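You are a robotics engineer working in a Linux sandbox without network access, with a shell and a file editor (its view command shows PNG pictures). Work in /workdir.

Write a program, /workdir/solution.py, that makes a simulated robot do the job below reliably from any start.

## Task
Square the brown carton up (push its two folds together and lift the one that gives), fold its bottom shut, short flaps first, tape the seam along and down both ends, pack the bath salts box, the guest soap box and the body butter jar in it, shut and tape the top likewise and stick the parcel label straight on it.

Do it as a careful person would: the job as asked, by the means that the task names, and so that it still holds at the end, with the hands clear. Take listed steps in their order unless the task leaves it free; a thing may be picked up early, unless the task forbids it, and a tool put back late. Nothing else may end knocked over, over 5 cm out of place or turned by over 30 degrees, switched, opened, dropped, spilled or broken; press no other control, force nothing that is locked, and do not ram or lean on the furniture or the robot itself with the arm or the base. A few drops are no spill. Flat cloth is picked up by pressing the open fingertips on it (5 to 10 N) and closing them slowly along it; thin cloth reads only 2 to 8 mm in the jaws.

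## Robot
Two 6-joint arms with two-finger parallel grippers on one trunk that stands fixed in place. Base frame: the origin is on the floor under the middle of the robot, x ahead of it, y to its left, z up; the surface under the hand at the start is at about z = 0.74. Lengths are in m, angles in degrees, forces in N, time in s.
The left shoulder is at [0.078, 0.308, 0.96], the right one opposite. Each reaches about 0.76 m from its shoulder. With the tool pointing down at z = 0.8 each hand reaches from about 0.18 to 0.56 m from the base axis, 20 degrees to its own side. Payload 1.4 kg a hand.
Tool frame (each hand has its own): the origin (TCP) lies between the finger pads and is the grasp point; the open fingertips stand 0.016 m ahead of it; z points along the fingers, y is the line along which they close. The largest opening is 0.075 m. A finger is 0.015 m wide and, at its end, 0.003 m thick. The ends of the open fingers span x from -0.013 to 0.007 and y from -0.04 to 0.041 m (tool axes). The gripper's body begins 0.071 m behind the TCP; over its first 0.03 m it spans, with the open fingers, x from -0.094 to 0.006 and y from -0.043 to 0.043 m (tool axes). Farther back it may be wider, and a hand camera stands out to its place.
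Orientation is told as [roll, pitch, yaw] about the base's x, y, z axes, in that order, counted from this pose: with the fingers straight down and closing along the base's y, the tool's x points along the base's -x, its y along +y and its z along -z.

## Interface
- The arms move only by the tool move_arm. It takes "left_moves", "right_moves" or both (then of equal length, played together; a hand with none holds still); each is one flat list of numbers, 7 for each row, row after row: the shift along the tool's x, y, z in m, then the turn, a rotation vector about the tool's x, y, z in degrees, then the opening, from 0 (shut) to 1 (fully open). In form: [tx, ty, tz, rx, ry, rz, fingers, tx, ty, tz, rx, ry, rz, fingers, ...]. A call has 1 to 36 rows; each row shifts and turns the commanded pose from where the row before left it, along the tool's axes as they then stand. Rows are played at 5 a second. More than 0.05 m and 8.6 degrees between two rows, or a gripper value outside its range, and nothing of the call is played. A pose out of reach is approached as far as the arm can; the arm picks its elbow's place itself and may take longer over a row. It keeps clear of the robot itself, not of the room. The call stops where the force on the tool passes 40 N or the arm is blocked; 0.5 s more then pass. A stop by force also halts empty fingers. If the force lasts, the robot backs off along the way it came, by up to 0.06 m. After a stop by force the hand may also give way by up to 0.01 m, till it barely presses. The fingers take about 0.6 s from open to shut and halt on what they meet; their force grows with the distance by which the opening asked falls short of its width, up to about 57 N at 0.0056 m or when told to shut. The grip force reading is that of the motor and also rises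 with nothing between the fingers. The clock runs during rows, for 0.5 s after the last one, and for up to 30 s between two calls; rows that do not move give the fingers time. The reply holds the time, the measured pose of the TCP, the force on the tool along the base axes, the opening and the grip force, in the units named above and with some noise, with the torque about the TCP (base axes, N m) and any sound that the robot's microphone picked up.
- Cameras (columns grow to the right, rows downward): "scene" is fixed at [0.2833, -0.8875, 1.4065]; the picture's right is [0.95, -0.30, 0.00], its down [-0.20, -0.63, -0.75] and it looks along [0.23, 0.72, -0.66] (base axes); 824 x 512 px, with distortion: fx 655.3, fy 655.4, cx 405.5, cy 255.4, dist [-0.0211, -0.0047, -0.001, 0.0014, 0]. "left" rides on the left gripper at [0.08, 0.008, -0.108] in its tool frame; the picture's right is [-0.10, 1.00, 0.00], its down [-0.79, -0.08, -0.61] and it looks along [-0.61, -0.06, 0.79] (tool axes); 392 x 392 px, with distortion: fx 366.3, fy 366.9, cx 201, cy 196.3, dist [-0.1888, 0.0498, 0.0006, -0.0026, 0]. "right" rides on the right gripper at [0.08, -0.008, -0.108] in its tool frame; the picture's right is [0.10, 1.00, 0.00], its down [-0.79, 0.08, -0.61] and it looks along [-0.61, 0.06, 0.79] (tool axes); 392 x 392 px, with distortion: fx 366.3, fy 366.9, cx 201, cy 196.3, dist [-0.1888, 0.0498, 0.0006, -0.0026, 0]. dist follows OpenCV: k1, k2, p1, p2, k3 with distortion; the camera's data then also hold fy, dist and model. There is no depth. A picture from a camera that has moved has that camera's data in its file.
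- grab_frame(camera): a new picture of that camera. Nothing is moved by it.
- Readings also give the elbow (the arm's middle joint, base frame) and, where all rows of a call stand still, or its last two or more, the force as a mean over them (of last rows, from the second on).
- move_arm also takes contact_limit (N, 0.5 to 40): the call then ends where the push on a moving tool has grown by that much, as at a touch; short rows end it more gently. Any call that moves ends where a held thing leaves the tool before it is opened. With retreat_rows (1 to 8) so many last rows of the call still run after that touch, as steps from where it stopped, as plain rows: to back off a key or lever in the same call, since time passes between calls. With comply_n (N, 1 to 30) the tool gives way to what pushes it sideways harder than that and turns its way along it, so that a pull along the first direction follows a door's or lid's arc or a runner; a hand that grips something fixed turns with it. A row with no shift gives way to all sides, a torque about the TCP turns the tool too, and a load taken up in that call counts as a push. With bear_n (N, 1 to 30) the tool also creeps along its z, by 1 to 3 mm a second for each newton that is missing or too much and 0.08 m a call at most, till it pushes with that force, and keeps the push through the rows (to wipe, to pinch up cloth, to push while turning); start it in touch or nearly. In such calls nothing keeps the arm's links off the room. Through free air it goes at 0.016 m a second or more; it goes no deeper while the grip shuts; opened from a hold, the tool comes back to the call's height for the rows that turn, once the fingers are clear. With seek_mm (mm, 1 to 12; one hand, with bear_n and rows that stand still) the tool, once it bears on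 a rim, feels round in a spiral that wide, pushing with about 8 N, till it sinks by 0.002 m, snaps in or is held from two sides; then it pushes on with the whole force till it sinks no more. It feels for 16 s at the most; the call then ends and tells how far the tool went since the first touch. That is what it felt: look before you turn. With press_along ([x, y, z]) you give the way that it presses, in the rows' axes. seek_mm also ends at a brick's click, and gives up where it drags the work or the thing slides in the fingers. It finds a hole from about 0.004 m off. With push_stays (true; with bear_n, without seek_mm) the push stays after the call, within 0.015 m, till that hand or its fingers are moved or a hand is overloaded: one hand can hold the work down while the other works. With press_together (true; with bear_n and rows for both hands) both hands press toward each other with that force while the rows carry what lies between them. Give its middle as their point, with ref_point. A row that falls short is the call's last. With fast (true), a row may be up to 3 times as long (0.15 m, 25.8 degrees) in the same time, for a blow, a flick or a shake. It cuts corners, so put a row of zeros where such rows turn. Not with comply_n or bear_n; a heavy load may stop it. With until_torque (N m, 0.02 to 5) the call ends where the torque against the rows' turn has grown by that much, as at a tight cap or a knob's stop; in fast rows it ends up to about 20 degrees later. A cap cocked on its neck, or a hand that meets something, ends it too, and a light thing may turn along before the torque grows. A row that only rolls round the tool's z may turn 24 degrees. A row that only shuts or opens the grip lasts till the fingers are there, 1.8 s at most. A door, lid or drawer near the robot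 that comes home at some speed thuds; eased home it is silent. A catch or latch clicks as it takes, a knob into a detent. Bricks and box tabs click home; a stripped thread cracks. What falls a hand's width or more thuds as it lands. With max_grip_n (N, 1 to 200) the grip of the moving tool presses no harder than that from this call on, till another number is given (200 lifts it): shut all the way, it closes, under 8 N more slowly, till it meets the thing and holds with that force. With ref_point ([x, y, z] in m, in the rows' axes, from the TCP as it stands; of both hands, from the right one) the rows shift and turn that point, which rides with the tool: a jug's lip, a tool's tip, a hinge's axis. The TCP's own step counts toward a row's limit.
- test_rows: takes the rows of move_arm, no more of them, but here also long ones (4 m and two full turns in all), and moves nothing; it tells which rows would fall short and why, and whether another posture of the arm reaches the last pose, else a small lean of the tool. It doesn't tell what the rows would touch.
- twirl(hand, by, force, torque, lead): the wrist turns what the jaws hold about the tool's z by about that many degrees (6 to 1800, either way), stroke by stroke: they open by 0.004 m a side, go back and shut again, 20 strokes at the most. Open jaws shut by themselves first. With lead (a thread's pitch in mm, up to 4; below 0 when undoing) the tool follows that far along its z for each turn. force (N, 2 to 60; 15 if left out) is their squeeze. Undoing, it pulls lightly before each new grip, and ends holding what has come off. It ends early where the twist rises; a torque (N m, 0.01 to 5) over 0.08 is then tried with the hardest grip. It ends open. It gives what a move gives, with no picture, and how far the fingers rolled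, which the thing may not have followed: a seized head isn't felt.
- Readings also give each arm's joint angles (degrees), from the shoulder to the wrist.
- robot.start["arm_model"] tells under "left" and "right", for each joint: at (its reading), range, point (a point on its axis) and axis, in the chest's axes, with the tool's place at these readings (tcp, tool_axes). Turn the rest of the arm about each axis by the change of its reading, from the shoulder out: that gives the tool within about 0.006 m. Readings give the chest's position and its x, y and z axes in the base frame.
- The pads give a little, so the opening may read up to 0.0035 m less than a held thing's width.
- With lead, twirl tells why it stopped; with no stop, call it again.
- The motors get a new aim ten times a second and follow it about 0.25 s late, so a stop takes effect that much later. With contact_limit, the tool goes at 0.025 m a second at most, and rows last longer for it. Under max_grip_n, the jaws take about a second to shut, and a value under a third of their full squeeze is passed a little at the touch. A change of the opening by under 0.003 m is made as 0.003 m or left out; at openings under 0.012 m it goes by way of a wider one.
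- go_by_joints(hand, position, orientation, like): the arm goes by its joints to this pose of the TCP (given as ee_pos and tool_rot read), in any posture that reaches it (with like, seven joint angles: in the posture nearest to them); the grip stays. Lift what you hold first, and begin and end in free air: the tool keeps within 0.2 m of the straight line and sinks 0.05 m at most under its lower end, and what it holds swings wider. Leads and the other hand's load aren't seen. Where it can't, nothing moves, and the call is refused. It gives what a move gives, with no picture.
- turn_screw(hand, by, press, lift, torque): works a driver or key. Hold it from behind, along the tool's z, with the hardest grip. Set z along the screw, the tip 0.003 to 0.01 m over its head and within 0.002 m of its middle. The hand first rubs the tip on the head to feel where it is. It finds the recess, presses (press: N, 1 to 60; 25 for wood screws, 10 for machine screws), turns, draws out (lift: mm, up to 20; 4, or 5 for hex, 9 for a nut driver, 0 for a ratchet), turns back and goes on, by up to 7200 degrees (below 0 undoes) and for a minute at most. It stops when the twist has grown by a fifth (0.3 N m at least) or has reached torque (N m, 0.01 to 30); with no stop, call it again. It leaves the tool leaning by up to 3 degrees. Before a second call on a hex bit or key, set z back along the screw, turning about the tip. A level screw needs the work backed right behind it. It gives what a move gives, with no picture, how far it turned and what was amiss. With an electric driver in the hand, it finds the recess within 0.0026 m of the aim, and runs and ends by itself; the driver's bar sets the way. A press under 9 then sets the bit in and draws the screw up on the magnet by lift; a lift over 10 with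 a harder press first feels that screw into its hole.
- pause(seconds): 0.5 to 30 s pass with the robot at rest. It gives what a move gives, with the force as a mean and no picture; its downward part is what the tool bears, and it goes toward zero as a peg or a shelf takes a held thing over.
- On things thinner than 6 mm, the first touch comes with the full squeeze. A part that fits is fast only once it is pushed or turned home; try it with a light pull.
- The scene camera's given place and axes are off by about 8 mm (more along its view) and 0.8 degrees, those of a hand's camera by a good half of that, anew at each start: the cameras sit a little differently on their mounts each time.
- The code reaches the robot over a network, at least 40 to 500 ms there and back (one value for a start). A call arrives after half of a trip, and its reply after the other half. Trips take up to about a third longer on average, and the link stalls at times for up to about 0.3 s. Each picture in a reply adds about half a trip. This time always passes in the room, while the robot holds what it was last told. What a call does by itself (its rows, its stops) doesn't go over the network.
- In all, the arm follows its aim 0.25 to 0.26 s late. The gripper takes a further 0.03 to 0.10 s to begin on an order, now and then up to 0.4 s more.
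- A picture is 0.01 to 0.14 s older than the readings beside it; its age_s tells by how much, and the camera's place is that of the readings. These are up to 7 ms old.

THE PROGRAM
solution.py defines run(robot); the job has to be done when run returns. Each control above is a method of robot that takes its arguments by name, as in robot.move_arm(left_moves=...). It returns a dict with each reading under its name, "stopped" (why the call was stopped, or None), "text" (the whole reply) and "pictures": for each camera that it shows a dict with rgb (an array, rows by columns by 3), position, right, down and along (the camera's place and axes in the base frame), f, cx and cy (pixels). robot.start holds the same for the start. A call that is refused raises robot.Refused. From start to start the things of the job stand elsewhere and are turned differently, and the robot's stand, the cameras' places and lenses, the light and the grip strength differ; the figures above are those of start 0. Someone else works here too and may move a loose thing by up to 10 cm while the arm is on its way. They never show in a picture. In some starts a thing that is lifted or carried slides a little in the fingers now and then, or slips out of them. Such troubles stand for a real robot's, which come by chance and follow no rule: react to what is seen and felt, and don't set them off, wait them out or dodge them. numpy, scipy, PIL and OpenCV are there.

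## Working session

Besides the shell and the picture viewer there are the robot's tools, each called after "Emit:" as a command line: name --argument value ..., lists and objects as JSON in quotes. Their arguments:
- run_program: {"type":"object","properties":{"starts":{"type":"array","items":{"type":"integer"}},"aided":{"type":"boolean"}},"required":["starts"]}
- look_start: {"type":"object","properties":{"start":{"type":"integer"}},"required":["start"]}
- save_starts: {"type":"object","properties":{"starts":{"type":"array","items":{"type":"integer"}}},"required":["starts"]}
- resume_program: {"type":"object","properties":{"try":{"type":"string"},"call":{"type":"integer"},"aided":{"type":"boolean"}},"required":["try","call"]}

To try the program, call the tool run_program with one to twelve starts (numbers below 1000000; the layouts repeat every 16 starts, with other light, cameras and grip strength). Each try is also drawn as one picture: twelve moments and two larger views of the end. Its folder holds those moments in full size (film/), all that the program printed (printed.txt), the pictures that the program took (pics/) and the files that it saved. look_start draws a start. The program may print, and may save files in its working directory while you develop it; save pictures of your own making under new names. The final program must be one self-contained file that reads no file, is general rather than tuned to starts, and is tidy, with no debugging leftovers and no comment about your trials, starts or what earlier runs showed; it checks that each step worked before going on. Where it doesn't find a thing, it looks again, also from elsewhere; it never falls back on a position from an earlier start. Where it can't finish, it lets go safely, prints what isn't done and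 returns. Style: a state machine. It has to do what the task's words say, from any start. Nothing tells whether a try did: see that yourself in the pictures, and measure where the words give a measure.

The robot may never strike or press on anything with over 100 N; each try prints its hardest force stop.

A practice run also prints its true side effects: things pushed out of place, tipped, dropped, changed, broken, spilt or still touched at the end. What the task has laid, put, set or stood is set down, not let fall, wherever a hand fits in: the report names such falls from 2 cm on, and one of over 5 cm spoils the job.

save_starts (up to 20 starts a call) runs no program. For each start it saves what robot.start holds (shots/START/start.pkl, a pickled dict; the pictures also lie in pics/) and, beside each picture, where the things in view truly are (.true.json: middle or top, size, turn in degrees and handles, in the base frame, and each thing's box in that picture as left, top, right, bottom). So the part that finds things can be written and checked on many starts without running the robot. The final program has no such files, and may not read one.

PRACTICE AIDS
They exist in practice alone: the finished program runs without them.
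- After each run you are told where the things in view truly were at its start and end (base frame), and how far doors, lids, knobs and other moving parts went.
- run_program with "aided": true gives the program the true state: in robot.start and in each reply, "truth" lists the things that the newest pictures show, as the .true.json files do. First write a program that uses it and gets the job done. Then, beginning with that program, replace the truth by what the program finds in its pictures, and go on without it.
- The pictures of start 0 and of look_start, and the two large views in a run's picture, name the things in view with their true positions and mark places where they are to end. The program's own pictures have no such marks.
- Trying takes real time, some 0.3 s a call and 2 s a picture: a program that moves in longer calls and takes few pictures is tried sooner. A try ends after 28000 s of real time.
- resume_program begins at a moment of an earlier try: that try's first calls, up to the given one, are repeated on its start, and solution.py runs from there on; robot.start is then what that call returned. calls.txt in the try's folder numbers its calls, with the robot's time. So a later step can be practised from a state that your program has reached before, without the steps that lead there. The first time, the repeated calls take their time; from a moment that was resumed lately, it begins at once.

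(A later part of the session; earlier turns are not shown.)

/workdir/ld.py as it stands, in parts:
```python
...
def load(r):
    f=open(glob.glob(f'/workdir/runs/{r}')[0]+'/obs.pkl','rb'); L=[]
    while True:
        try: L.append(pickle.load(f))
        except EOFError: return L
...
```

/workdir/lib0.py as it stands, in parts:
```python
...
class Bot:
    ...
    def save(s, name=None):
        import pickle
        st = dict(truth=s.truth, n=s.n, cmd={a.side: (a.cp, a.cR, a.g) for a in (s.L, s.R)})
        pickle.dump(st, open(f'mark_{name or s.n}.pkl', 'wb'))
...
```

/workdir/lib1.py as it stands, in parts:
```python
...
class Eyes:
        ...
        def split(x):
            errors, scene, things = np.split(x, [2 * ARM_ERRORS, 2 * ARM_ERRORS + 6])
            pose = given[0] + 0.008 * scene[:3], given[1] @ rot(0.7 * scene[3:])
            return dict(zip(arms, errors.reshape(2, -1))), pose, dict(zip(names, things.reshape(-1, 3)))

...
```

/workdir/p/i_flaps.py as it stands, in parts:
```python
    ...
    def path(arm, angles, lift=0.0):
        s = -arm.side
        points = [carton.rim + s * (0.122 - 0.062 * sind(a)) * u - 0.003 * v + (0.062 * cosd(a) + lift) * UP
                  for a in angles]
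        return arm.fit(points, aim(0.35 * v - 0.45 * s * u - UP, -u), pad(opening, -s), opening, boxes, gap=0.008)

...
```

Emit:
run_program --starts '[92,93,94,95,96,97,98,99,100,101]'

```text
start 92: the program ran to its end; ended at 1894 s after 1098 calls; force stops 0; side effects: none; picture: runs/128_start92/film.png
truly, at the start (base frame, m): brown carton middle [0.433, -0.267, 0.742], turned -82.0 degrees; bath salts box middle [0.49, 0.0, 0.763], turned -90.0 degrees; brown carton inside top [0.389, -0.274, 0.828], turned -82.0 degrees; guest soap box middle [0.395, 0.042, 0.759], turned -90.0 degrees; body butter jar middle [0.395, -0.055, 0.764], turned -90.0 degrees; parcel label middle [0.601, -0.024, 0.815], turned -92.0 degrees; brown carton left bottom flap middle [0.339, -0.246, 0.749], turned to 0.0 degrees (shut 90.0, open 0.0); brown carton front bottom flap middle [0.34, -0.281, 0.742], turned to 0.0 degrees (shut 90.0, open 0.0); brown carton left wall middle [0.428, -0.233, 0.749], turned to 2.0 degrees (shut 90.0, open 0.0); brown carton left top flap middle [0.517, -0.22, 0.749], turned to 0.0 degrees (shut 90.0, open 0.0); brown carton back bottom flap middle [0.365, -0.449, 0.752], turned to 0.0 degrees (shut 90.0, open 0.0); brown carton front top flap middle [0.526, -0.254, 0.742], turned to 0.0 degrees (shut 90.0, open 0.0); brown carton back wall middle [0.458, -0.436, 0.752], turned to 178.0 degrees (shut 90.0, open 0.0); brown carton right bottom flap middle [0.374, -0.483, 0.745], turned to -0.0 degrees (shut 90.0, open 0.0); toiletries tray middle [0.44, 0.0, 0.745], turned -90.0 degrees; brown carton right wall middle [0.463, -0.471, 0.745], turned to 2.0 degrees (shut 90.0, open 0.0)
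truly, at the end (base frame, m): brown carton middle [0.548, -0.285, 0.792], turned -89.0 degrees; parcel label middle [0.42, -0.288, 0.845], turned 180.0 degrees; brown carton right top flap middle [0.464, -0.366, 0.839], turned to 89.9 degrees (shut 90.0, open 0.0); brown carton back top flap middle [0.418, -0.288, 0.843], turned to 90.2 degrees (shut 90.0, open 0.0); brown carton front top flap middle [0.505, -0.286, 0.843], turned to 90.1 degrees (shut 90.0, open 0.0); brown carton back wall middle [0.375, -0.289, 0.792], turned to 89.8 degrees (shut 90.0, open 0.0); brown carton right wall middle [0.464, -0.409, 0.792], turned to 90.2 degrees (shut 90.0, open 0.0); brown carton left top flap middle [0.459, -0.208, 0.839], turned to 89.9 degrees (shut 90.0, open 0.0); brown carton left wall middle [0.459, -0.165, 0.792], turned to 90.2 degrees (shut 90.0, open 0.0); blue tape gun middle [0.478, -0.711, 0.769], turned 24.0 degrees; carton leaflet middle [0.775, -0.345, 0.873], turned -88.0 degrees
truly, parts that move: brown carton left bottom flap turns from 90 (shut) to 0 (open) degrees: 0 at the start, 0 to 101.3 on the way, 89.7 at the end; brown carton front bottom flap turns from 90 (shut) to 0 (open) degrees: 0 at the start, -3 to 90.3 on the way, 90 at the end; brown carton left wall turns from 90 (shut) to 0 (open) degrees: 2 at the start, 2 to 135 on the way, 90.2 at the end; brown carton left top flap turns from 90 (shut) to 0 (open) degrees: 0 at the start, 0 to 111.4 on the way, 89.9 at the end; brown carton back bottom flap turns from 90 (shut) to 0 (open) degrees: 0 at the start, -5.2 to 90.3 on the way, 90 at the end; brown carton front top flap turns from 90 (shut) to 0 (open) degrees: 0 at the start, -3.7 to 90.3 on the way, 90.1 at the end; brown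 carton back wall turns from 90 (shut) to 0 (open) degrees: 178 at the start, 45 to 178 on the way, 89.8 at the end; brown carton right bottom flap turns from 90 (shut) to 0 (open) degrees: -0 at the start, -0.5 to 110.3 on the way, 89.7 at the end
pack: the salts is not between the fingers

start 93: the program ran to its end; ended at 1964 s after 1109 calls; force stops 0; side effects: none; picture: runs/128_start93/film.png
truly, at the start (base frame, m): brown carton middle [0.538, -0.282, 0.742], turned -82.0 degrees; bath salts box middle [0.559, -0.007, 0.763], turned -87.0 degrees; brown carton inside top [0.494, -0.288, 0.828], turned -82.0 degrees; guest soap box middle [0.462, 0.031, 0.759], turned -87.0 degrees; body butter jar middle [0.466, -0.066, 0.764], turned -87.0 degrees; parcel label middle [0.676, -0.039, 0.815], turned -87.0 degrees; brown carton left bottom flap middle [0.444, -0.259, 0.749], turned to 0.0 degrees (shut 90.0, open 0.0); brown carton front bottom flap middle [0.445, -0.295, 0.742], turned to 0.0 degrees (shut 90.0, open 0.0); brown carton back bottom flap middle [0.469, -0.463, 0.752], turned to 0.0 degrees (shut 90.0, open 0.0); brown carton left wall middle [0.533, -0.247, 0.749], turned to 2.0 degrees (shut 90.0, open 0.0); brown carton right bottom flap middle [0.477, -0.497, 0.745], turned to -0.0 degrees (shut 90.0, open 0.0); brown carton back wall middle [0.562, -0.45, 0.752], turned to 178.0 degrees (shut 90.0, open 0.0); brown carton right wall middle [0.567, -0.485, 0.745], turned to 2.0 degrees (shut 90.0, open 0.0); brown carton left top flap middle [0.622, -0.234, 0.749], turned to 0.0 degrees (shut 90.0, open 0.0); brown carton front top flap middle [0.631, -0.269, 0.742], turned to 0.0 degrees (shut 90.0, open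 0.0); brown carton back top flap middle [0.655, -0.437, 0.752], turned to 0.0 degrees (shut 90.0, open 0.0)
truly, at the end (base frame, m): brown carton middle [0.561, -0.298, 0.792], turned -90.0 degrees; parcel label middle [0.434, -0.302, 0.845], turned 179.0 degrees; brown carton back top flap middle [0.43, -0.298, 0.843], turned to 90.0 degrees (shut 90.0, open 0.0); brown carton right top flap middle [0.474, -0.377, 0.839], turned to 89.7 degrees (shut 90.0, open 0.0); brown carton back wall middle [0.387, -0.298, 0.792], turned to 89.8 degrees (shut 90.0, open 0.0); brown carton front top flap middle [0.518, -0.299, 0.843], turned to 89.9 degrees (shut 90.0, open 0.0); brown carton right wall middle [0.474, -0.42, 0.792], turned to 90.2 degrees (shut 90.0, open 0.0); brown carton left top flap middle [0.473, -0.22, 0.839], turned to 89.7 degrees (shut 90.0, open 0.0); brown carton left wall middle [0.474, -0.176, 0.792], turned to 90.2 degrees (shut 90.0, open 0.0); blue tape gun middle [0.537, -0.663, 0.769], turned -25.0 degrees
truly, parts that move: brown carton left bottom flap turns from 90 (shut) to 0 (open) degrees: 0 at the start, 0 to 98.5 on the way, 89.7 at the end; brown carton front bottom flap turns from 90 (shut) to 0 (open) degrees: 0 at the start, -3.1 to 90.3 on the way, 90 at the end; brown carton back bottom flap turns from 90 (shut) to 0 (open) degrees: 0 at the start, -2.4 to 90.3 on the way, 90 at the end; brown carton left wall turns from 90 (shut) to 0 (open) degrees: 2 at the start, 2 to 135 on the way, 90.2 at the end; brown carton right bottom flap turns from 90 (shut) to 0 (open) degrees: -0 at the start, -0 to 109.8 on the way, 89.7 at the end; brown carton back wall turns from 90 (shut) to 0 (open) degrees: 178 at the start, 45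 to 178 on the way, 89.8 at the end; brown carton right wall turns from 90 (shut) to 0 (open) degrees: 2 at the start, 2 to 135 on the way, 90.2 at the end; brown carton left top flap turns from 90 (shut) to 0 (open) degrees: 0 at the start, 0 to 110 on the way, 89.7 at the end

start 94: the program ran to its end; ended at 1746 s after 1069 calls; force stops 0; side effects: none; picture: runs/128_start94/film.png
truly, at the start (base frame, m): brown carton middle [0.51, -0.205, 0.742], turned -90.0 degrees; bath salts box middle [0.54, 0.05, 0.763], turned -90.0 degrees; brown carton inside top [0.465, -0.205, 0.828], turned -90.0 degrees; guest soap box middle [0.445, 0.092, 0.759], turned -90.0 degrees; body butter jar middle [0.445, -0.005, 0.764], turned -90.0 degrees; parcel label middle [0.684, 0.02, 0.815], turned -90.0 degrees; brown carton front bottom flap middle [0.416, -0.205, 0.742], turned to 0.0 degrees (shut 90.0, open 0.0); brown carton left bottom flap middle [0.42, -0.17, 0.749], turned to 0.0 degrees (shut 90.0, open 0.0); brown carton back bottom flap middle [0.416, -0.375, 0.752], turned to 0.0 degrees (shut 90.0, open 0.0); brown carton right bottom flap middle [0.42, -0.41, 0.745], turned to -0.0 degrees (shut 90.0, open 0.0); toiletries tray middle [0.49, 0.05, 0.745], turned -90.0 degrees; brown carton left wall middle [0.51, -0.17, 0.749], turned to 2.0 degrees (shut 90.0, open 0.0); brown carton back wall middle [0.51, -0.375, 0.752], turned to 178.0 degrees (shut 90.0, open 0.0); brown carton right wall middle [0.51, -0.41, 0.745], turned to 2.0 degrees (shut 90.0, open 0.0); brown carton front top flap middle [0.604, -0.205, 0.742], turned to 0.0 degrees (shut 90.0, open 0.0); brown carton left top flap middle [0.6, -0.17, 0.749],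 turned to 0.0 degrees (shut 90.0, open 0.0)
truly, at the end (base frame, m): brown carton middle [0.545, -0.232, 0.792], turned -88.0 degrees; parcel label middle [0.42, -0.238, 0.845], turned -179.0 degrees; brown carton right top flap middle [0.46, -0.313, 0.839], turned to 89.8 degrees (shut 90.0, open 0.0); brown carton back top flap middle [0.414, -0.235, 0.843], turned to 90.1 degrees (shut 90.0, open 0.0); brown carton right wall middle [0.462, -0.356, 0.792], turned to 90.0 degrees (shut 90.0, open 0.0); brown carton front top flap middle [0.502, -0.233, 0.843], turned to 90.1 degrees (shut 90.0, open 0.0); brown carton back wall middle [0.371, -0.237, 0.792], turned to 90.0 degrees (shut 90.0, open 0.0); brown carton left top flap middle [0.456, -0.156, 0.839], turned to 89.8 degrees (shut 90.0, open 0.0); brown carton left wall middle [0.454, -0.113, 0.792], turned to 90.0 degrees (shut 90.0, open 0.0); blue tape gun middle [0.539, -0.62, 0.769], turned 0.0 degrees; toiletries tray middle [0.49, 0.051, 0.745], turned -90.0 degrees
truly, parts that move: brown carton front bottom flap turns from 90 (shut) to 0 (open) degrees: 0 at the start, -1.5 to 90.3 on the way, 90 at the end; brown carton left bottom flap turns from 90 (shut) to 0 (open) degrees: 0 at the start, 0 to 106.1 on the way, 89.7 at the end; brown carton back bottom flap turns from 90 (shut) to 0 (open) degrees: 0 at the start, -12.9 to 90.3 on the way, 90 at the end; brown carton right bottom flap turns from 90 (shut) to 0 (open) degrees: -0 at the start, -0 to 104.7 on the way, 89.7 at the end; brown carton left wall turns from 90 (shut) to 0 (open) degrees: 2 at the start, 2 to 135 on the way, 90 at the end; brown carton back wall turns from 90 (shut) to 0 (open) degrees: 178 at the start,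 45 to 178 on the way, 90 at the end; brown carton right wall turns from 90 (shut) to 0 (open) degrees: 2 at the start, 2 to 135 on the way, 90 at the end; brown carton front top flap turns from 90 (shut) to 0 (open) degrees: 0 at the start, -6.3 to 90.3 on the way, 90.1 at the end
short_flaps: the short flaps jam
label: the label has been moved

start 95: the program ran to its end; ended at 2007 s after 1046 calls; force stops 0; side effects: none; picture: runs/128_start95/film.png
truly, at the start (base frame, m): brown carton middle [0.51, -0.205, 0.742], turned -90.0 degrees; bath salts box middle [0.54, 0.05, 0.763], turned -90.0 degrees; brown carton inside top [0.465, -0.205, 0.828], turned -90.0 degrees; guest soap box middle [0.445, 0.092, 0.759], turned -90.0 degrees; body butter jar middle [0.445, -0.005, 0.764], turned -90.0 degrees; parcel label middle [0.684, 0.02, 0.815], turned -90.0 degrees; brown carton front bottom flap middle [0.416, -0.205, 0.742], turned to 0.0 degrees (shut 90.0, open 0.0); brown carton left bottom flap middle [0.42, -0.17, 0.749], turned to 0.0 degrees (shut 90.0, open 0.0); brown carton back bottom flap middle [0.416, -0.375, 0.752], turned to 0.0 degrees (shut 90.0, open 0.0); brown carton left wall middle [0.51, -0.17, 0.749], turned to 2.0 degrees (shut 90.0, open 0.0); brown carton back wall middle [0.51, -0.375, 0.752], turned to 178.0 degrees (shut 90.0, open 0.0); brown carton left top flap middle [0.6, -0.17, 0.749], turned to 0.0 degrees (shut 90.0, open 0.0); brown carton front top flap middle [0.604, -0.205, 0.742], turned to 0.0 degrees (shut 90.0, open 0.0); brown carton back top flap middle [0.604, -0.375, 0.752], turned to 0.0 degrees (shut 90.0, open 0.0); toiletries tray middle [0.49, 0.05, 0.745], turned -90.0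 degrees
truly, at the end (base frame, m): brown carton middle [0.559, -0.236, 0.792], turned -89.0 degrees; parcel label middle [0.432, -0.238, 0.845], turned -179.0 degrees; brown carton right top flap middle [0.473, -0.316, 0.839], turned to 89.8 degrees (shut 90.0, open 0.0); brown carton back top flap middle [0.428, -0.239, 0.843], turned to 90.0 degrees (shut 90.0, open 0.0); brown carton right wall middle [0.474, -0.359, 0.792], turned to 89.9 degrees (shut 90.0, open 0.0); brown carton back wall middle [0.385, -0.239, 0.792], turned to 90.1 degrees (shut 90.0, open 0.0); brown carton front top flap middle [0.516, -0.237, 0.843], turned to 90.1 degrees (shut 90.0, open 0.0); brown carton left top flap middle [0.471, -0.159, 0.839], turned to 89.8 degrees (shut 90.0, open 0.0); brown carton left wall middle [0.47, -0.116, 0.792], turned to 89.9 degrees (shut 90.0, open 0.0); blue tape gun middle [0.541, -0.619, 0.769], turned 0.0 degrees
truly, parts that move: brown carton front bottom flap turns from 90 (shut) to 0 (open) degrees: 0 at the start, -3.3 to 90.3 on the way, 90 at the end; brown carton left bottom flap turns from 90 (shut) to 0 (open) degrees: 0 at the start, 0 to 112 on the way, 89.7 at the end; brown carton back bottom flap turns from 90 (shut) to 0 (open) degrees: 0 at the start, -10.7 to 90.3 on the way, 90 at the end; brown carton left wall turns from 90 (shut) to 0 (open) degrees: 2 at the start, 2 to 135 on the way, 89.9 at the end; brown carton back wall turns from 90 (shut) to 0 (open) degrees: 178 at the start, 45 to 178 on the way, 90.1 at the end; brown carton left top flap turns from 90 (shut) to 0 (open) degrees: 0 at the start, 0 to 111.1 on the way, 89.8 at the end; brown carton front top flap turns from 90 (shut) to 0 (open) degrees: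 0 at the start, -1.8 to 90.3 on the way, 90.1 at the end; brown carton back top flap turns from 90 (shut) to 0 (open) degrees: 0 at the start, -0.1 to 90 on the way, 90 at the end

start 96: the program ran to its end; ended at 1898 s after 1010 calls; force stops 0; side effects: none; picture: runs/128_start96/film.png
truly, at the start (base frame, m): bath salts box middle [0.547, 0.049, 0.763], turned -89.0 degrees; brown carton inside top [0.455, -0.234, 0.828], turned -100.0 degrees; guest soap box middle [0.452, 0.089, 0.759], turned -89.0 degrees; body butter jar middle [0.454, -0.008, 0.764], turned -89.0 degrees; parcel label middle [0.674, 0.067, 0.815], turned -96.0 degrees; brown carton front bottom flap middle [0.406, -0.225, 0.742], turned to 0.0 degrees (shut 90.0, open 0.0); brown carton left bottom flap middle [0.417, -0.191, 0.749], turned to 0.0 degrees (shut 90.0, open 0.0); brown carton back bottom flap middle [0.376, -0.392, 0.752], turned to 0.0 degrees (shut 90.0, open 0.0); brown carton left wall middle [0.505, -0.207, 0.749], turned to 2.0 degrees (shut 90.0, open 0.0); brown carton right bottom flap middle [0.374, -0.427, 0.745], turned to -0.0 degrees (shut 90.0, open 0.0); brown carton back wall middle [0.469, -0.409, 0.752], turned to 178.0 degrees (shut 90.0, open 0.0); brown carton right wall middle [0.462, -0.443, 0.745], turned to 2.0 degrees (shut 90.0, open 0.0); brown carton left top flap middle [0.594, -0.223, 0.749], turned to 0.0 degrees (shut 90.0, open 0.0); brown carton front top flap middle [0.591, -0.258, 0.742], turned to 0.0 degrees (shut 90.0, open 0.0); brown carton back top flap middle [0.561, -0.425, 0.752], turned to 0.0 degrees (shut 90.0, open 0.0); brown carton right top flap middle [0.551, -0.459, 0.745], turned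 to -0.0 degrees (shut 90.0, open 0.0)
truly, at the end (base frame, m): brown carton middle [0.549, -0.238, 0.792], turned -91.0 degrees; parcel label middle [0.423, -0.241, 0.845], turned 178.0 degrees; brown carton right top flap middle [0.461, -0.315, 0.839], turned to 89.8 degrees (shut 90.0, open 0.0); brown carton back top flap middle [0.418, -0.236, 0.843], turned to 89.9 degrees (shut 90.0, open 0.0); brown carton right wall middle [0.46, -0.358, 0.792], turned to 90.0 degrees (shut 90.0, open 0.0); brown carton front top flap middle [0.506, -0.237, 0.843], turned to 90.1 degrees (shut 90.0, open 0.0); brown carton back wall middle [0.375, -0.235, 0.792], turned to 90.0 degrees (shut 90.0, open 0.0); brown carton left top flap middle [0.463, -0.158, 0.839], turned to 89.8 degrees (shut 90.0, open 0.0); brown carton left wall middle [0.464, -0.115, 0.792], turned to 90.0 degrees (shut 90.0, open 0.0); blue tape gun middle [0.51, -0.63, 0.769], turned 1.0 degrees
truly, parts that move: brown carton front bottom flap turns from 90 (shut) to 0 (open) degrees: 0 at the start, -2.2 to 90.3 on the way, 90 at the end; brown carton left bottom flap turns from 90 (shut) to 0 (open) degrees: 0 at the start, -0.6 to 108 on the way, 89.7 at the end; brown carton back bottom flap turns from 90 (shut) to 0 (open) degrees: 0 at the start, -12.1 to 90.3 on the way, 90 at the end; brown carton left wall turns from 90 (shut) to 0 (open) degrees: 2 at the start, 2 to 135 on the way, 90 at the end; brown carton right bottom flap turns from 90 (shut) to 0 (open) degrees: -0 at the start, -0 to 107.1 on the way, 89.7 at the end; brown carton back wall turns from 90 (shut) to 0 (open) degrees: 178 at the start, 45 to 178 on the way, 90 at the end; brown carton right wall turns from 90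 (shut) to 0 (open) degrees: 2 at the start, 2 to 135 on the way, 90 at the end; brown carton left top flap turns from 90 (shut) to 0 (open) degrees: 0 at the start, 0 to 109.1 on the way, 89.8 at the end

start 97: the program ran to its end; ended at 1676 s after 1012 calls; force stops 0; side effects: none; picture: runs/128_start97/film.png
truly, at the start (base frame, m): brown carton middle [0.507, -0.204, 0.742], turned -85.0 degrees; bath salts box middle [0.54, 0.05, 0.763], turned -90.0 degrees; brown carton inside top [0.463, -0.208, 0.828], turned -85.0 degrees; guest soap box middle [0.445, 0.092, 0.759], turned -90.0 degrees; body butter jar middle [0.445, -0.005, 0.764], turned -90.0 degrees; parcel label middle [0.683, 0.056, 0.815], turned -88.0 degrees; brown carton left bottom flap middle [0.415, -0.176, 0.749], turned to 0.0 degrees (shut 90.0, open 0.0); brown carton front bottom flap middle [0.414, -0.212, 0.742], turned to 0.0 degrees (shut 90.0, open 0.0); brown carton left wall middle [0.505, -0.169, 0.749], turned to 2.0 degrees (shut 90.0, open 0.0); brown carton back bottom flap middle [0.427, -0.381, 0.752], turned to 0.0 degrees (shut 90.0, open 0.0); brown carton right bottom flap middle [0.434, -0.416, 0.745], turned to -0.0 degrees (shut 90.0, open 0.0); toiletries tray middle [0.49, 0.05, 0.745], turned -90.0 degrees; brown carton left top flap middle [0.594, -0.162, 0.749], turned to 0.0 degrees (shut 90.0, open 0.0); brown carton back wall middle [0.521, -0.374, 0.752], turned to 178.0 degrees (shut 90.0, open 0.0); brown carton front top flap middle [0.601, -0.197, 0.742], turned to 0.0 degrees (shut 90.0, open 0.0); brown carton right wall middle [0.523, -0.409, 0.745], turned to 2.0 degrees (shut 90.0, open 0.0)
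truly, at the end (base frame, m): brown carton middle [0.551, -0.23, 0.792], turned -87.0 degrees; parcel label middle [0.426, -0.238, 0.845], turned -178.0 degrees; brown carton right top flap middle [0.469, -0.312, 0.839], turned to 89.8 degrees (shut 90.0, open 0.0); brown carton back top flap middle [0.421, -0.235, 0.843], turned to 90.0 degrees (shut 90.0, open 0.0); brown carton right wall middle [0.471, -0.355, 0.792], turned to 90.1 degrees (shut 90.0, open 0.0); brown carton front top flap middle [0.508, -0.232, 0.843], turned to 90.1 degrees (shut 90.0, open 0.0); brown carton back wall middle [0.378, -0.238, 0.792], turned to 89.9 degrees (shut 90.0, open 0.0); brown carton left top flap middle [0.461, -0.155, 0.839], turned to 89.8 degrees (shut 90.0, open 0.0); brown carton left wall middle [0.459, -0.112, 0.792], turned to 90.1 degrees (shut 90.0, open 0.0); blue tape gun middle [0.535, -0.568, 0.769], turned -16.0 degrees
truly, parts that move: brown carton left bottom flap turns from 90 (shut) to 0 (open) degrees: 0 at the start, 0 to 109.2 on the way, 89.7 at the end; brown carton front bottom flap turns from 90 (shut) to 0 (open) degrees: 0 at the start, -1.9 to 90.3 on the way, 90 at the end; brown carton left wall turns from 90 (shut) to 0 (open) degrees: 2 at the start, 2 to 135 on the way, 90.1 at the end; brown carton back bottom flap turns from 90 (shut) to 0 (open) degrees: 0 at the start, -4.5 to 90.3 on the way, 90 at the end; brown carton right bottom flap turns from 90 (shut) to 0 (open) degrees: -0 at the start, -0 to 106.6 on the way, 89.7 at the end; brown carton left top flap turns from 90 (shut) to 0 (open) degrees: 0 at the start, 0 to 110.2 on the way, 89.8 at the end; brown carton back wall turns from 90 (shut) to 0 (open) degrees: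 178 at the start, 45 to 178 on the way, 89.9 at the end; brown carton front top flap turns from 90 (shut) to 0 (open) degrees: 0 at the start, -1.4 to 90.3 on the way, 90.1 at the end

start 98: the program ran to its end; ended at 1762 s after 1082 calls; force stops 0; side effects: none; picture: runs/128_start98/film.png
truly, at the start (base frame, m): brown carton middle [0.509, -0.158, 0.742], turned -108.0 degrees; bath salts box middle [0.54, 0.1, 0.763], turned -90.0 degrees; brown carton inside top [0.467, -0.144, 0.828], turned -108.0 degrees; guest soap box middle [0.445, 0.142, 0.759], turned -90.0 degrees; body butter jar middle [0.445, 0.045, 0.764], turned -90.0 degrees; parcel label middle [0.655, 0.108, 0.815], turned -97.0 degrees; brown carton front bottom flap middle [0.42, -0.129, 0.742], turned to 0.0 degrees (shut 90.0, open 0.0); brown carton left bottom flap middle [0.434, -0.097, 0.749], turned to 0.0 degrees (shut 90.0, open 0.0); brown carton back bottom flap middle [0.368, -0.291, 0.752], turned to 0.0 degrees (shut 90.0, open 0.0); brown carton left wall middle [0.52, -0.124, 0.749], turned to 2.0 degrees (shut 90.0, open 0.0); brown carton back wall middle [0.458, -0.32, 0.752], turned to 178.0 degrees (shut 90.0, open 0.0); brown carton left top flap middle [0.605, -0.151, 0.749], turned to 0.0 degrees (shut 90.0, open 0.0); brown carton front top flap middle [0.599, -0.186, 0.742], turned to 0.0 degrees (shut 90.0, open 0.0); brown carton back top flap middle [0.547, -0.348, 0.752], turned to 0.0 degrees (shut 90.0, open 0.0); toiletries tray middle [0.49, 0.1, 0.745], turned -90.0 degrees
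truly, at the end (base frame, m): brown carton middle [0.56, -0.177, 0.792], turned -87.0 degrees; parcel label middle [0.438, -0.185, 0.845], turned -178.0 degrees; brown carton right top flap middle [0.477, -0.26, 0.839], turned to 89.8 degrees (shut 90.0, open 0.0); brown carton right wall middle [0.479, -0.303, 0.792], turned to 90.0 degrees (shut 90.0, open 0.0); brown carton back top flap middle [0.43, -0.183, 0.843], turned to 89.7 degrees (shut 90.0, open 0.0); brown carton back wall middle [0.386, -0.185, 0.792], turned to 90.0 degrees (shut 90.0, open 0.0); brown carton front top flap middle [0.517, -0.179, 0.843], turned to 90.1 degrees (shut 90.0, open 0.0); brown carton left top flap middle [0.469, -0.103, 0.839], turned to 89.8 degrees (shut 90.0, open 0.0); blue tape gun middle [0.516, -0.578, 0.769], turned -17.0 degrees; brown carton left wall middle [0.467, -0.06, 0.792], turned to 90.0 degrees (shut 90.0, open 0.0); toiletries tray middle [0.491, 0.104, 0.745], turned -91.0 degrees
truly, parts that move: brown carton front bottom flap turns from 90 (shut) to 0 (open) degrees: 0 at the start, -5.4 to 90.3 on the way, 90 at the end; brown carton left bottom flap turns from 90 (shut) to 0 (open) degrees: 0 at the start, 0 to 101.4 on the way, 89.7 at the end; brown carton back bottom flap turns from 90 (shut) to 0 (open) degrees: 0 at the start, -9.4 to 90.3 on the way, 90 at the end; brown carton left wall turns from 90 (shut) to 0 (open) degrees: 2 at the start, 2 to 135 on the way, 90 at the end; brown carton back wall turns from 90 (shut) to 0 (open) degrees: 178 at the start, 45 to 178 on the way, 90 at the end; brown carton left top flap turns from 90 (shut) to 0 (open) degrees: 0 at the start, 0 to 106.7 on the way, 89.8 at the end; brown carton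 front top flap turns from 90 (shut) to 0 (open) degrees: 0 at the start, -2.7 to 90.3 on the way, 90.1 at the end; brown carton back top flap turns from 90 (shut) to 0 (open) degrees: 0 at the start, -1.5 to 89.9 on the way, 89.7 at the end

start 99: the program ran to its end; ended at 1931 s after 1083 calls; force stops 0; side effects: none; picture: runs/128_start99/film.png
truly, at the start (base frame, m): bath salts box middle [0.473, 0.073, 0.763], turned -156.0 degrees; brown carton inside top [0.415, -0.155, 0.828], turned -90.0 degrees; guest soap box middle [0.473, 0.177, 0.759], turned -156.0 degrees; body butter jar middle [0.384, 0.138, 0.764], turned -156.0 degrees; parcel label middle [0.634, 0.07, 0.815], turned -90.0 degrees; brown carton front bottom flap middle [0.366, -0.155, 0.742], turned to 0.0 degrees (shut 90.0, open 0.0); brown carton left bottom flap middle [0.37, -0.12, 0.749], turned to 0.0 degrees (shut 90.0, open 0.0); brown carton back bottom flap middle [0.366, -0.325, 0.752], turned to 0.0 degrees (shut 90.0, open 0.0); brown carton left wall middle [0.46, -0.12, 0.749], turned to 2.0 degrees (shut 90.0, open 0.0); brown carton right bottom flap middle [0.37, -0.36, 0.745], turned to -0.0 degrees (shut 90.0, open 0.0); brown carton back wall middle [0.46, -0.325, 0.752], turned to 178.0 degrees (shut 90.0, open 0.0); brown carton right wall middle [0.46, -0.36, 0.745], turned to 2.0 degrees (shut 90.0, open 0.0); brown carton front top flap middle [0.554, -0.155, 0.742], turned to 0.0 degrees (shut 90.0, open 0.0); brown carton left top flap middle [0.55, -0.12, 0.749], turned to 0.0 degrees (shut 90.0, open 0.0); brown carton back top flap middle [0.554, -0.325, 0.752], turned to 0.0 degrees (shut 90.0, open 0.0); brown carton right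 top flap middle [0.55, -0.36, 0.745], turned to -0.0 degrees (shut 90.0, open 0.0)
truly, at the end (base frame, m): brown carton middle [0.549, -0.202, 0.792], turned -88.0 degrees; parcel label middle [0.425, -0.21, 0.845], turned -178.0 degrees; brown carton right top flap middle [0.465, -0.284, 0.839], turned to 89.8 degrees (shut 90.0, open 0.0); brown carton back top flap middle [0.419, -0.207, 0.843], turned to 89.9 degrees (shut 90.0, open 0.0); brown carton right wall middle [0.467, -0.327, 0.792], turned to 89.8 degrees (shut 90.0, open 0.0); brown carton back wall middle [0.376, -0.209, 0.792], turned to 90.2 degrees (shut 90.0, open 0.0); brown carton front top flap middle [0.506, -0.203, 0.843], turned to 90.1 degrees (shut 90.0, open 0.0); brown carton left top flap middle [0.459, -0.127, 0.839], turned to 89.8 degrees (shut 90.0, open 0.0); blue tape gun middle [0.492, -0.57, 0.769], turned 0.0 degrees; brown carton left wall middle [0.458, -0.084, 0.792], turned to 89.8 degrees (shut 90.0, open 0.0); toiletries tray middle [0.453, 0.119, 0.745], turned -156.0 degrees
truly, parts that move: brown carton front bottom flap turns from 90 (shut) to 0 (open) degrees: 0 at the start, -4.4 to 90.3 on the way, 90 at the end; brown carton left bottom flap turns from 90 (shut) to 0 (open) degrees: 0 at the start, -0.9 to 108.9 on the way, 89.7 at the end; brown carton back bottom flap turns from 90 (shut) to 0 (open) degrees: 0 at the start, -8.8 to 90.3 on the way, 90 at the end; brown carton left wall turns from 90 (shut) to 0 (open) degrees: 2 at the start, 2 to 135 on the way, 89.8 at the end; brown carton right bottom flap turns from 90 (shut) to 0 (open) degrees: -0 at the start, -0 to 106.8 on the way, 89.7 at the end; brown carton back wall turns from 90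 (shut) to 0 (open) degrees: 178 at the start, 45 to 178 on the way, 90.2 at the end; brown carton right wall turns from 90 (shut) to 0 (open) degrees: 2 at the start, 2 to 135 on the way, 89.8 at the end; brown carton front top flap turns from 90 (shut) to 0 (open) degrees: 0 at the start, -7.6 to 90.3 on the way, 90.1 at the end
pack: the jar has been moved

start 100: the program ran to its end; ended at 1837 s after 1027 calls; force stops 0; side effects: none; picture: runs/128_start100/film.png
truly, at the start (base frame, m): brown carton middle [0.441, -0.114, 0.742], turned -81.0 degrees; bath salts box middle [0.49, 0.15, 0.763], turned -90.0 degrees; brown carton inside top [0.397, -0.121, 0.828], turned -81.0 degrees; guest soap box middle [0.395, 0.192, 0.759], turned -90.0 degrees; body butter jar middle [0.395, 0.095, 0.764], turned -90.0 degrees; parcel label middle [0.612, 0.14, 0.815], turned -99.0 degrees; brown carton left bottom flap middle [0.346, -0.094, 0.749], turned to 0.0 degrees (shut 90.0, open 0.0); brown carton front bottom flap middle [0.348, -0.129, 0.742], turned to 0.0 degrees (shut 90.0, open 0.0); brown carton left wall middle [0.435, -0.079, 0.749], turned to 2.0 degrees (shut 90.0, open 0.0); brown carton back bottom flap middle [0.376, -0.297, 0.752], turned to 0.0 degrees (shut 90.0, open 0.0); brown carton right bottom flap middle [0.385, -0.331, 0.745], turned to -0.0 degrees (shut 90.0, open 0.0); brown carton left top flap middle [0.524, -0.064, 0.749], turned to 0.0 degrees (shut 90.0, open 0.0); brown carton back wall middle [0.468, -0.281, 0.752], turned to 178.0 degrees (shut 90.0, open 0.0); brown carton front top flap middle [0.533, -0.098, 0.742], turned to 0.0 degrees (shut 90.0, open 0.0); brown carton right wall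 middle [0.474, -0.316, 0.745], turned to 2.0 degrees (shut 90.0, open 0.0); toiletries tray middle [0.44, 0.15, 0.745], turned -90.0 degrees
truly, at the end (base frame, m): brown carton middle [0.55, -0.13, 0.792], turned -87.0 degrees; parcel label middle [0.42, -0.139, 0.845], turned -178.0 degrees; brown carton right top flap middle [0.467, -0.213, 0.839], turned to 89.9 degrees (shut 90.0, open 0.0); brown carton right wall middle [0.469, -0.256, 0.792], turned to 89.7 degrees (shut 90.0, open 0.0); blue tape gun middle [0.454, -0.488, 0.769], turned -2.0 degrees; brown carton back top flap middle [0.42, -0.137, 0.843], turned to 90.2 degrees (shut 90.0, open 0.0); brown carton back wall middle [0.377, -0.139, 0.792], turned to 90.3 degrees (shut 90.0, open 0.0); brown carton front top flap middle [0.507, -0.132, 0.843], turned to 90.1 degrees (shut 90.0, open 0.0); toiletries tray middle [0.44, 0.15, 0.745], turned -90.0 degrees; brown carton left top flap middle [0.459, -0.056, 0.839], turned to 89.9 degrees (shut 90.0, open 0.0); brown carton left wall middle [0.457, -0.012, 0.792], turned to 89.7 degrees (shut 90.0, open 0.0); label feeder middle [0.637, 0.136, 0.777], turned -99.0 degrees
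truly, parts that move: brown carton left bottom flap turns from 90 (shut) to 0 (open) degrees: 0 at the start, 0 to 103.6 on the way, 89.7 at the end; brown carton front bottom flap turns from 90 (shut) to 0 (open) degrees: 0 at the start, -5.5 to 90.3 on the way, 90 at the end; brown carton left wall turns from 90 (shut) to 0 (open) degrees: 2 at the start, 2 to 135 on the way, 89.7 at the end; brown carton back bottom flap turns from 90 (shut) to 0 (open) degrees: 0 at the start, -9.9 to 90.3 on the way, 90 at the end; brown carton right bottom flap turns from 90 (shut) to 0 (open) degrees: -0 at the start, -0 to 106.9 on the way, 89.7 at the end; brown carton left top flap turns from 90 (shut) to 0 (open) degrees: 0 at the start, 0 to 107.1 on the way, 89.9 at the end; brown carton back wall turns from 90 (shut) to 0 (open) degrees: 178 at the start, 45 to 178 on the way, 90.3 at the end; brown carton front top flap turns from 90 (shut) to 0 (open) degrees: 0 at the start, -1.7 to 90.3 on the way, 90.1 at the end

start 101: the program ran to its end; ended at 1799 s after 1059 calls; force stops 0; side effects: none; picture: runs/128_start101/film.png
truly, at the start (base frame, m): brown carton middle [0.511, -0.173, 0.742], turned -94.0 degrees; bath salts box middle [0.54, 0.1, 0.763], turned -90.0 degrees; brown carton inside top [0.466, -0.17, 0.828], turned -94.0 degrees; guest soap box middle [0.445, 0.142, 0.759], turned -90.0 degrees; body butter jar middle [0.445, 0.045, 0.764], turned -90.0 degrees; parcel label middle [0.684, 0.07, 0.815], turned -90.0 degrees; brown carton left bottom flap middle [0.424, -0.132, 0.749], turned to 0.0 degrees (shut 90.0, open 0.0); brown carton front bottom flap middle [0.417, -0.166, 0.742], turned to 0.0 degrees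 (shut 90.0, open 0.0); brown carton left wall middle [0.513, -0.138, 0.749], turned to 2.0 degrees (shut 90.0, open 0.0); brown carton back bottom flap middle [0.406, -0.336, 0.752], turned to 0.0 degrees (shut 90.0, open 0.0); brown carton back wall middle [0.5, -0.342, 0.752], turned to 178.0 degrees (shut 90.0, open 0.0); brown carton left top flap middle [0.603, -0.144, 0.749], turned to 0.0 degrees (shut 90.0, open 0.0); brown carton front top flap middle [0.605, -0.179, 0.742], turned to 0.0 degrees (shut 90.0, open 0.0); brown carton back top flap middle [0.593, -0.348, 0.752], turned to 0.0 degrees (shut 90.0, open 0.0); toiletries tray middle [0.49, 0.1, 0.745], turned -90.0 degrees
truly, at the end (base frame, m): brown carton middle [0.543, -0.181, 0.792], turned -89.0 degrees; parcel label middle [0.419, -0.184, 0.846], turned 179.0 degrees; brown carton right top flap middle [0.457, -0.261, 0.839], turned to 89.8 degrees (shut 90.0, open 0.0); brown carton right wall middle [0.458, -0.304, 0.792], turned to 90.0 degrees (shut 90.0, open 0.0); brown carton back top flap middle [0.412, -0.183, 0.843], turned to 89.6 degrees (shut 90.0, open 0.0); brown carton back wall middle [0.369, -0.184, 0.792], turned to 90.0 degrees (shut 90.0, open 0.0); brown carton front top flap middle [0.5, -0.182, 0.843], turned to 90.1 degrees (shut 90.0, open 0.0); brown carton left top flap middle [0.455, -0.104, 0.839], turned to 89.8 degrees (shut 90.0, open 0.0); blue tape gun middle [0.542, -0.568, 0.769], turned -1.0 degrees; toiletries tray middle [0.49, 0.1, 0.745], turned -90.0 degrees; brown carton left wall middle [0.454, -0.061, 0.792], turned to 90.0 degrees (shut 90.0, open 0.0)
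truly, parts that move: brown carton left bottom flap turns from 90 (shut) to 0 (open) degrees: 0 at the start, 0 to 101.6 on the way, 89.7 at the end; brown carton front bottom flap turns from 90 (shut) to 0 (open) degrees: 0 at the start, -4.4 to 90.3 on the way, 90 at the end; brown carton left wall turns from 90 (shut) to 0 (open) degrees: 2 at the start, 2 to 135 on the way, 90 at the end; brown carton back bottom flap turns from 90 (shut) to 0 (open) degrees: 0 at the start, -12.1 to 90.3 on the way, 90 at the end; brown carton back wall turns from 90 (shut) to 0 (open) degrees: 178 at the start, 45 to 178 on the way, 90 at the end; brown carton left top flap turns from 90 (shut) to 0 (open) degrees: 0 at the start, 0 to 109.2 on the way, 89.8 at the end; brown carton front top flap turns from 90 (shut) to 0 (open) degrees: 0 at the start, -1.7 to 90.3 on the way, 90.1 at the end; brown carton back top flap turns from 90 (shut) to 0 (open) degrees: 0 at the start, -2.4 to 89.6 on the way, 89.6 at the end
```

```bash
cd /workdir; ls runs/128_start92 runs/128_start92/film; ls runs/128_start92/pics | wc -l; ls runs/128_start92/pics | tail -5; sed -n 1,5p runs/128_start92/calls.txt; cat pc.py | head -30
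```

```text
runs/128_start92:
calls.txt
film
film.png
pics
printed.txt
solution.py

runs/128_start92/film:
00_0s.png
01_268s.png
02_762s.png
03_988s.png
04_1090s.png
05_1339s.png
06_1394s.png
07_1540s.png
08_1612s.png
09_1701s.png
10_1820s.png
11_1894s.png
488
967_left.png
981_scene.json
981_scene.png
982_left.json
982_left.png
1 1.2 s move_arm
2 2.9 s move_arm
3 4.0 s pause
4 4.2 s grab_frame
5 8.0 s move_arm
#!/usr/bin/env python3
"""pc.py cols size RUN n[:cam][@x,y,z,half] ... : pictures at or before the calls n (Spy numbers)"""
import sys; sys.path.insert(0,'/workdir/exp')
from data import *
from PIL import ImageDraw
cols,S=int(sys.argv[1]),int(sys.argv[2]); ims=[]; at=None
for a in sys.argv[3:]:
    if 'start' in a: R=Replay(glob.glob('/workdir/runs/'+a)[0]); continue
    if a[0]=='@': at=eval(a[1:]) if a[1:] else None; continue
    n,_,cam=a.partition(':'); cam={'':'scene','l':'left','r':'right'}[cam]
    k=max(k for k,(f,o) in R.file.items() if k<=int(n) and cam in o['pictures']); f,o=R.file[k]; im=Image.open(f).convert('RGB')
    if at and cam=='scene':
        p=o['pictures'][cam]; v=View(dict(p,rgb=np.array(im)),*picture_pose(p)); c=v.project(np.array(at[:3])); r=at[3]*p['f']/norm(np.array(at[:3])-v.eye)
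        im=im.crop((int(c[0]-r),int(c[1]-.8*r),int(c[0]+r),int(c[1]+.8*r)))
    im=im.resize((S,int(.8*S)),Image.BICUBIC); D=ImageDraw.Draw(im); D.rectangle((0,0,30,11),fill='black'); D.text((2,0),str(k),fill='yellow'); ims.append(np.array(im))
sheet(ims,cols)
```

View /workdir/runs/128_start92/film.png

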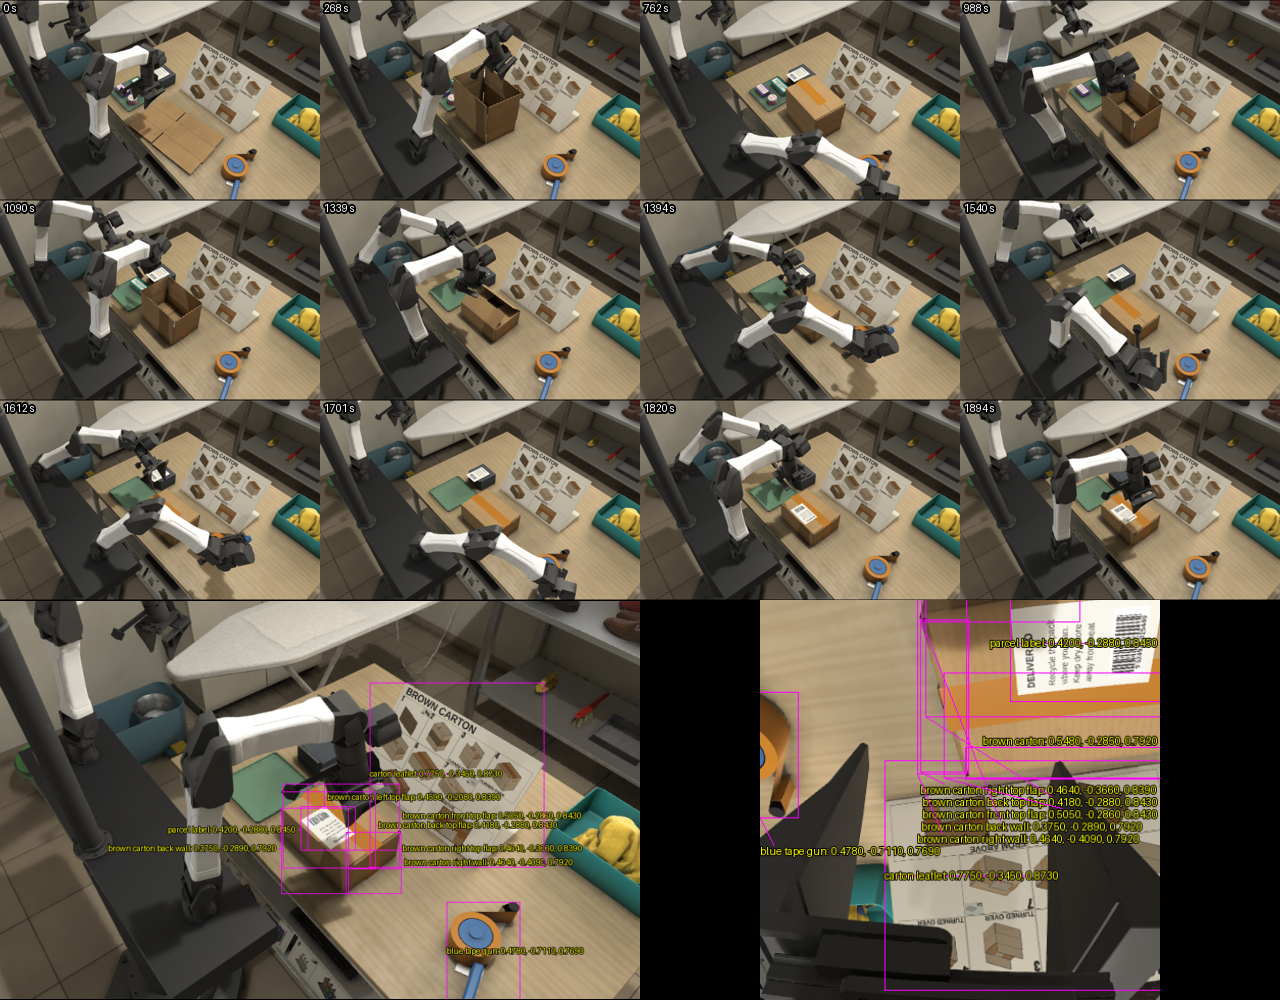

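```bash
cd /workdir && cat > chk.py <<'EOF'
"""chk.py RUNGLOB : bottom tape, contents, last right-end view, end, for unaided runs"""
import sys,glob,json,os,numpy as np,cv2
from PIL import Image,ImageDraw
S=250
def proj(j,p):
    d=np.array(p)-j['position']; z=d@j['along']; f=j.get('f',j.get('fx')); return np.array([j['cx']+f*(d@j['right'])/z,j['cy']+f*(d@j['down'])/z]),f/z
def crop(f,p,half):
    j=json.load(open(f[:-4]+'.json')); c,k=proj(j,p); r=half*k
    return Image.open(f).convert('RGB').crop((int(c[0]-r),int(c[1]-r),int(c[0]+r),int(c[1]+r))).resize((S,S),Image.BICUBIC)
def hsv(im): return cv2.cvtColor(np.array(im),cv2.COLOR_RGB2HSV).astype(int)
rows=[]
for d in sorted(glob.glob('runs/'+sys.argv[1]),key=lambda d:int(d.split('start')[1])):
    fs=sorted(glob.glob(d+'/pics/*.png'),key=lambda f:int(os.path.basename(f).split('_')[0]))
    sc=[f for f in fs if 'scene' in f]; n=lambda f:int(os.path.basename(f).split('_')[0])
    # where the tape is at the end
    last=sc[-1]; best=None
    def orange(f,p):
        h=hsv(crop(f,p,.13)); return ((h[...,0]>8)&(h[...,0]<20)&(h[...,1]>165)&(h[...,2]>120)).mean()
    y=max(np.arange(-.34,-.08,.02),key=lambda y:orange(last,[.465,y,.84]))
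    o=np.array([orange(f,[.465,y+.02,.92]) for f in sc]); N=n(last)
    first=[i for i,f in enumerate(sc) if .36*N<n(f)<.56*N]; top=o[first].max(); i=[k for k in first if o[k]>.7*top][-1]
    def items(f):
        j=json.load(open(f[:-4]+'.json')); c,k=proj(j,[.46,y,.76])
        if not(60<c[0]<330 and 30<c[1]<300): return 0
        h=hsv(crop(f,[.46,y,.76],.09)); s=h[...,1]>70
        return min(((h[...,0]>a)&(h[...,0]<b)&s).sum() for a,b in((75,100),(125,150),(155,178)))
    hand=[f for f in fs if 'scene' not in f and .5*N<n(f)<.8*N]; inside=max(hand,key=items)
    ims=[crop(sc[i],[.465,y+.02,.88],.19),crop(inside,[.46,y,.77],.13),crop(last,[.465,y,.81],.19),Image.open(sorted(glob.glob(d+'/film/*.png'))[-1]).convert('RGB').resize((int(S*1.6),S))]
    ImageDraw.Draw(ims[0]).text((3,2),d.split('start')[1],fill='yellow'); rows.append(np.hstack([np.array(i) for i in ims]))
for k in range(0,len(rows),5): Image.fromarray(np.vstack(rows[k:k+5])).save(f'v/c{k//5}.png')
EOF
python3 -W ignore chk.py "128*"
```

```text
(no output)
```

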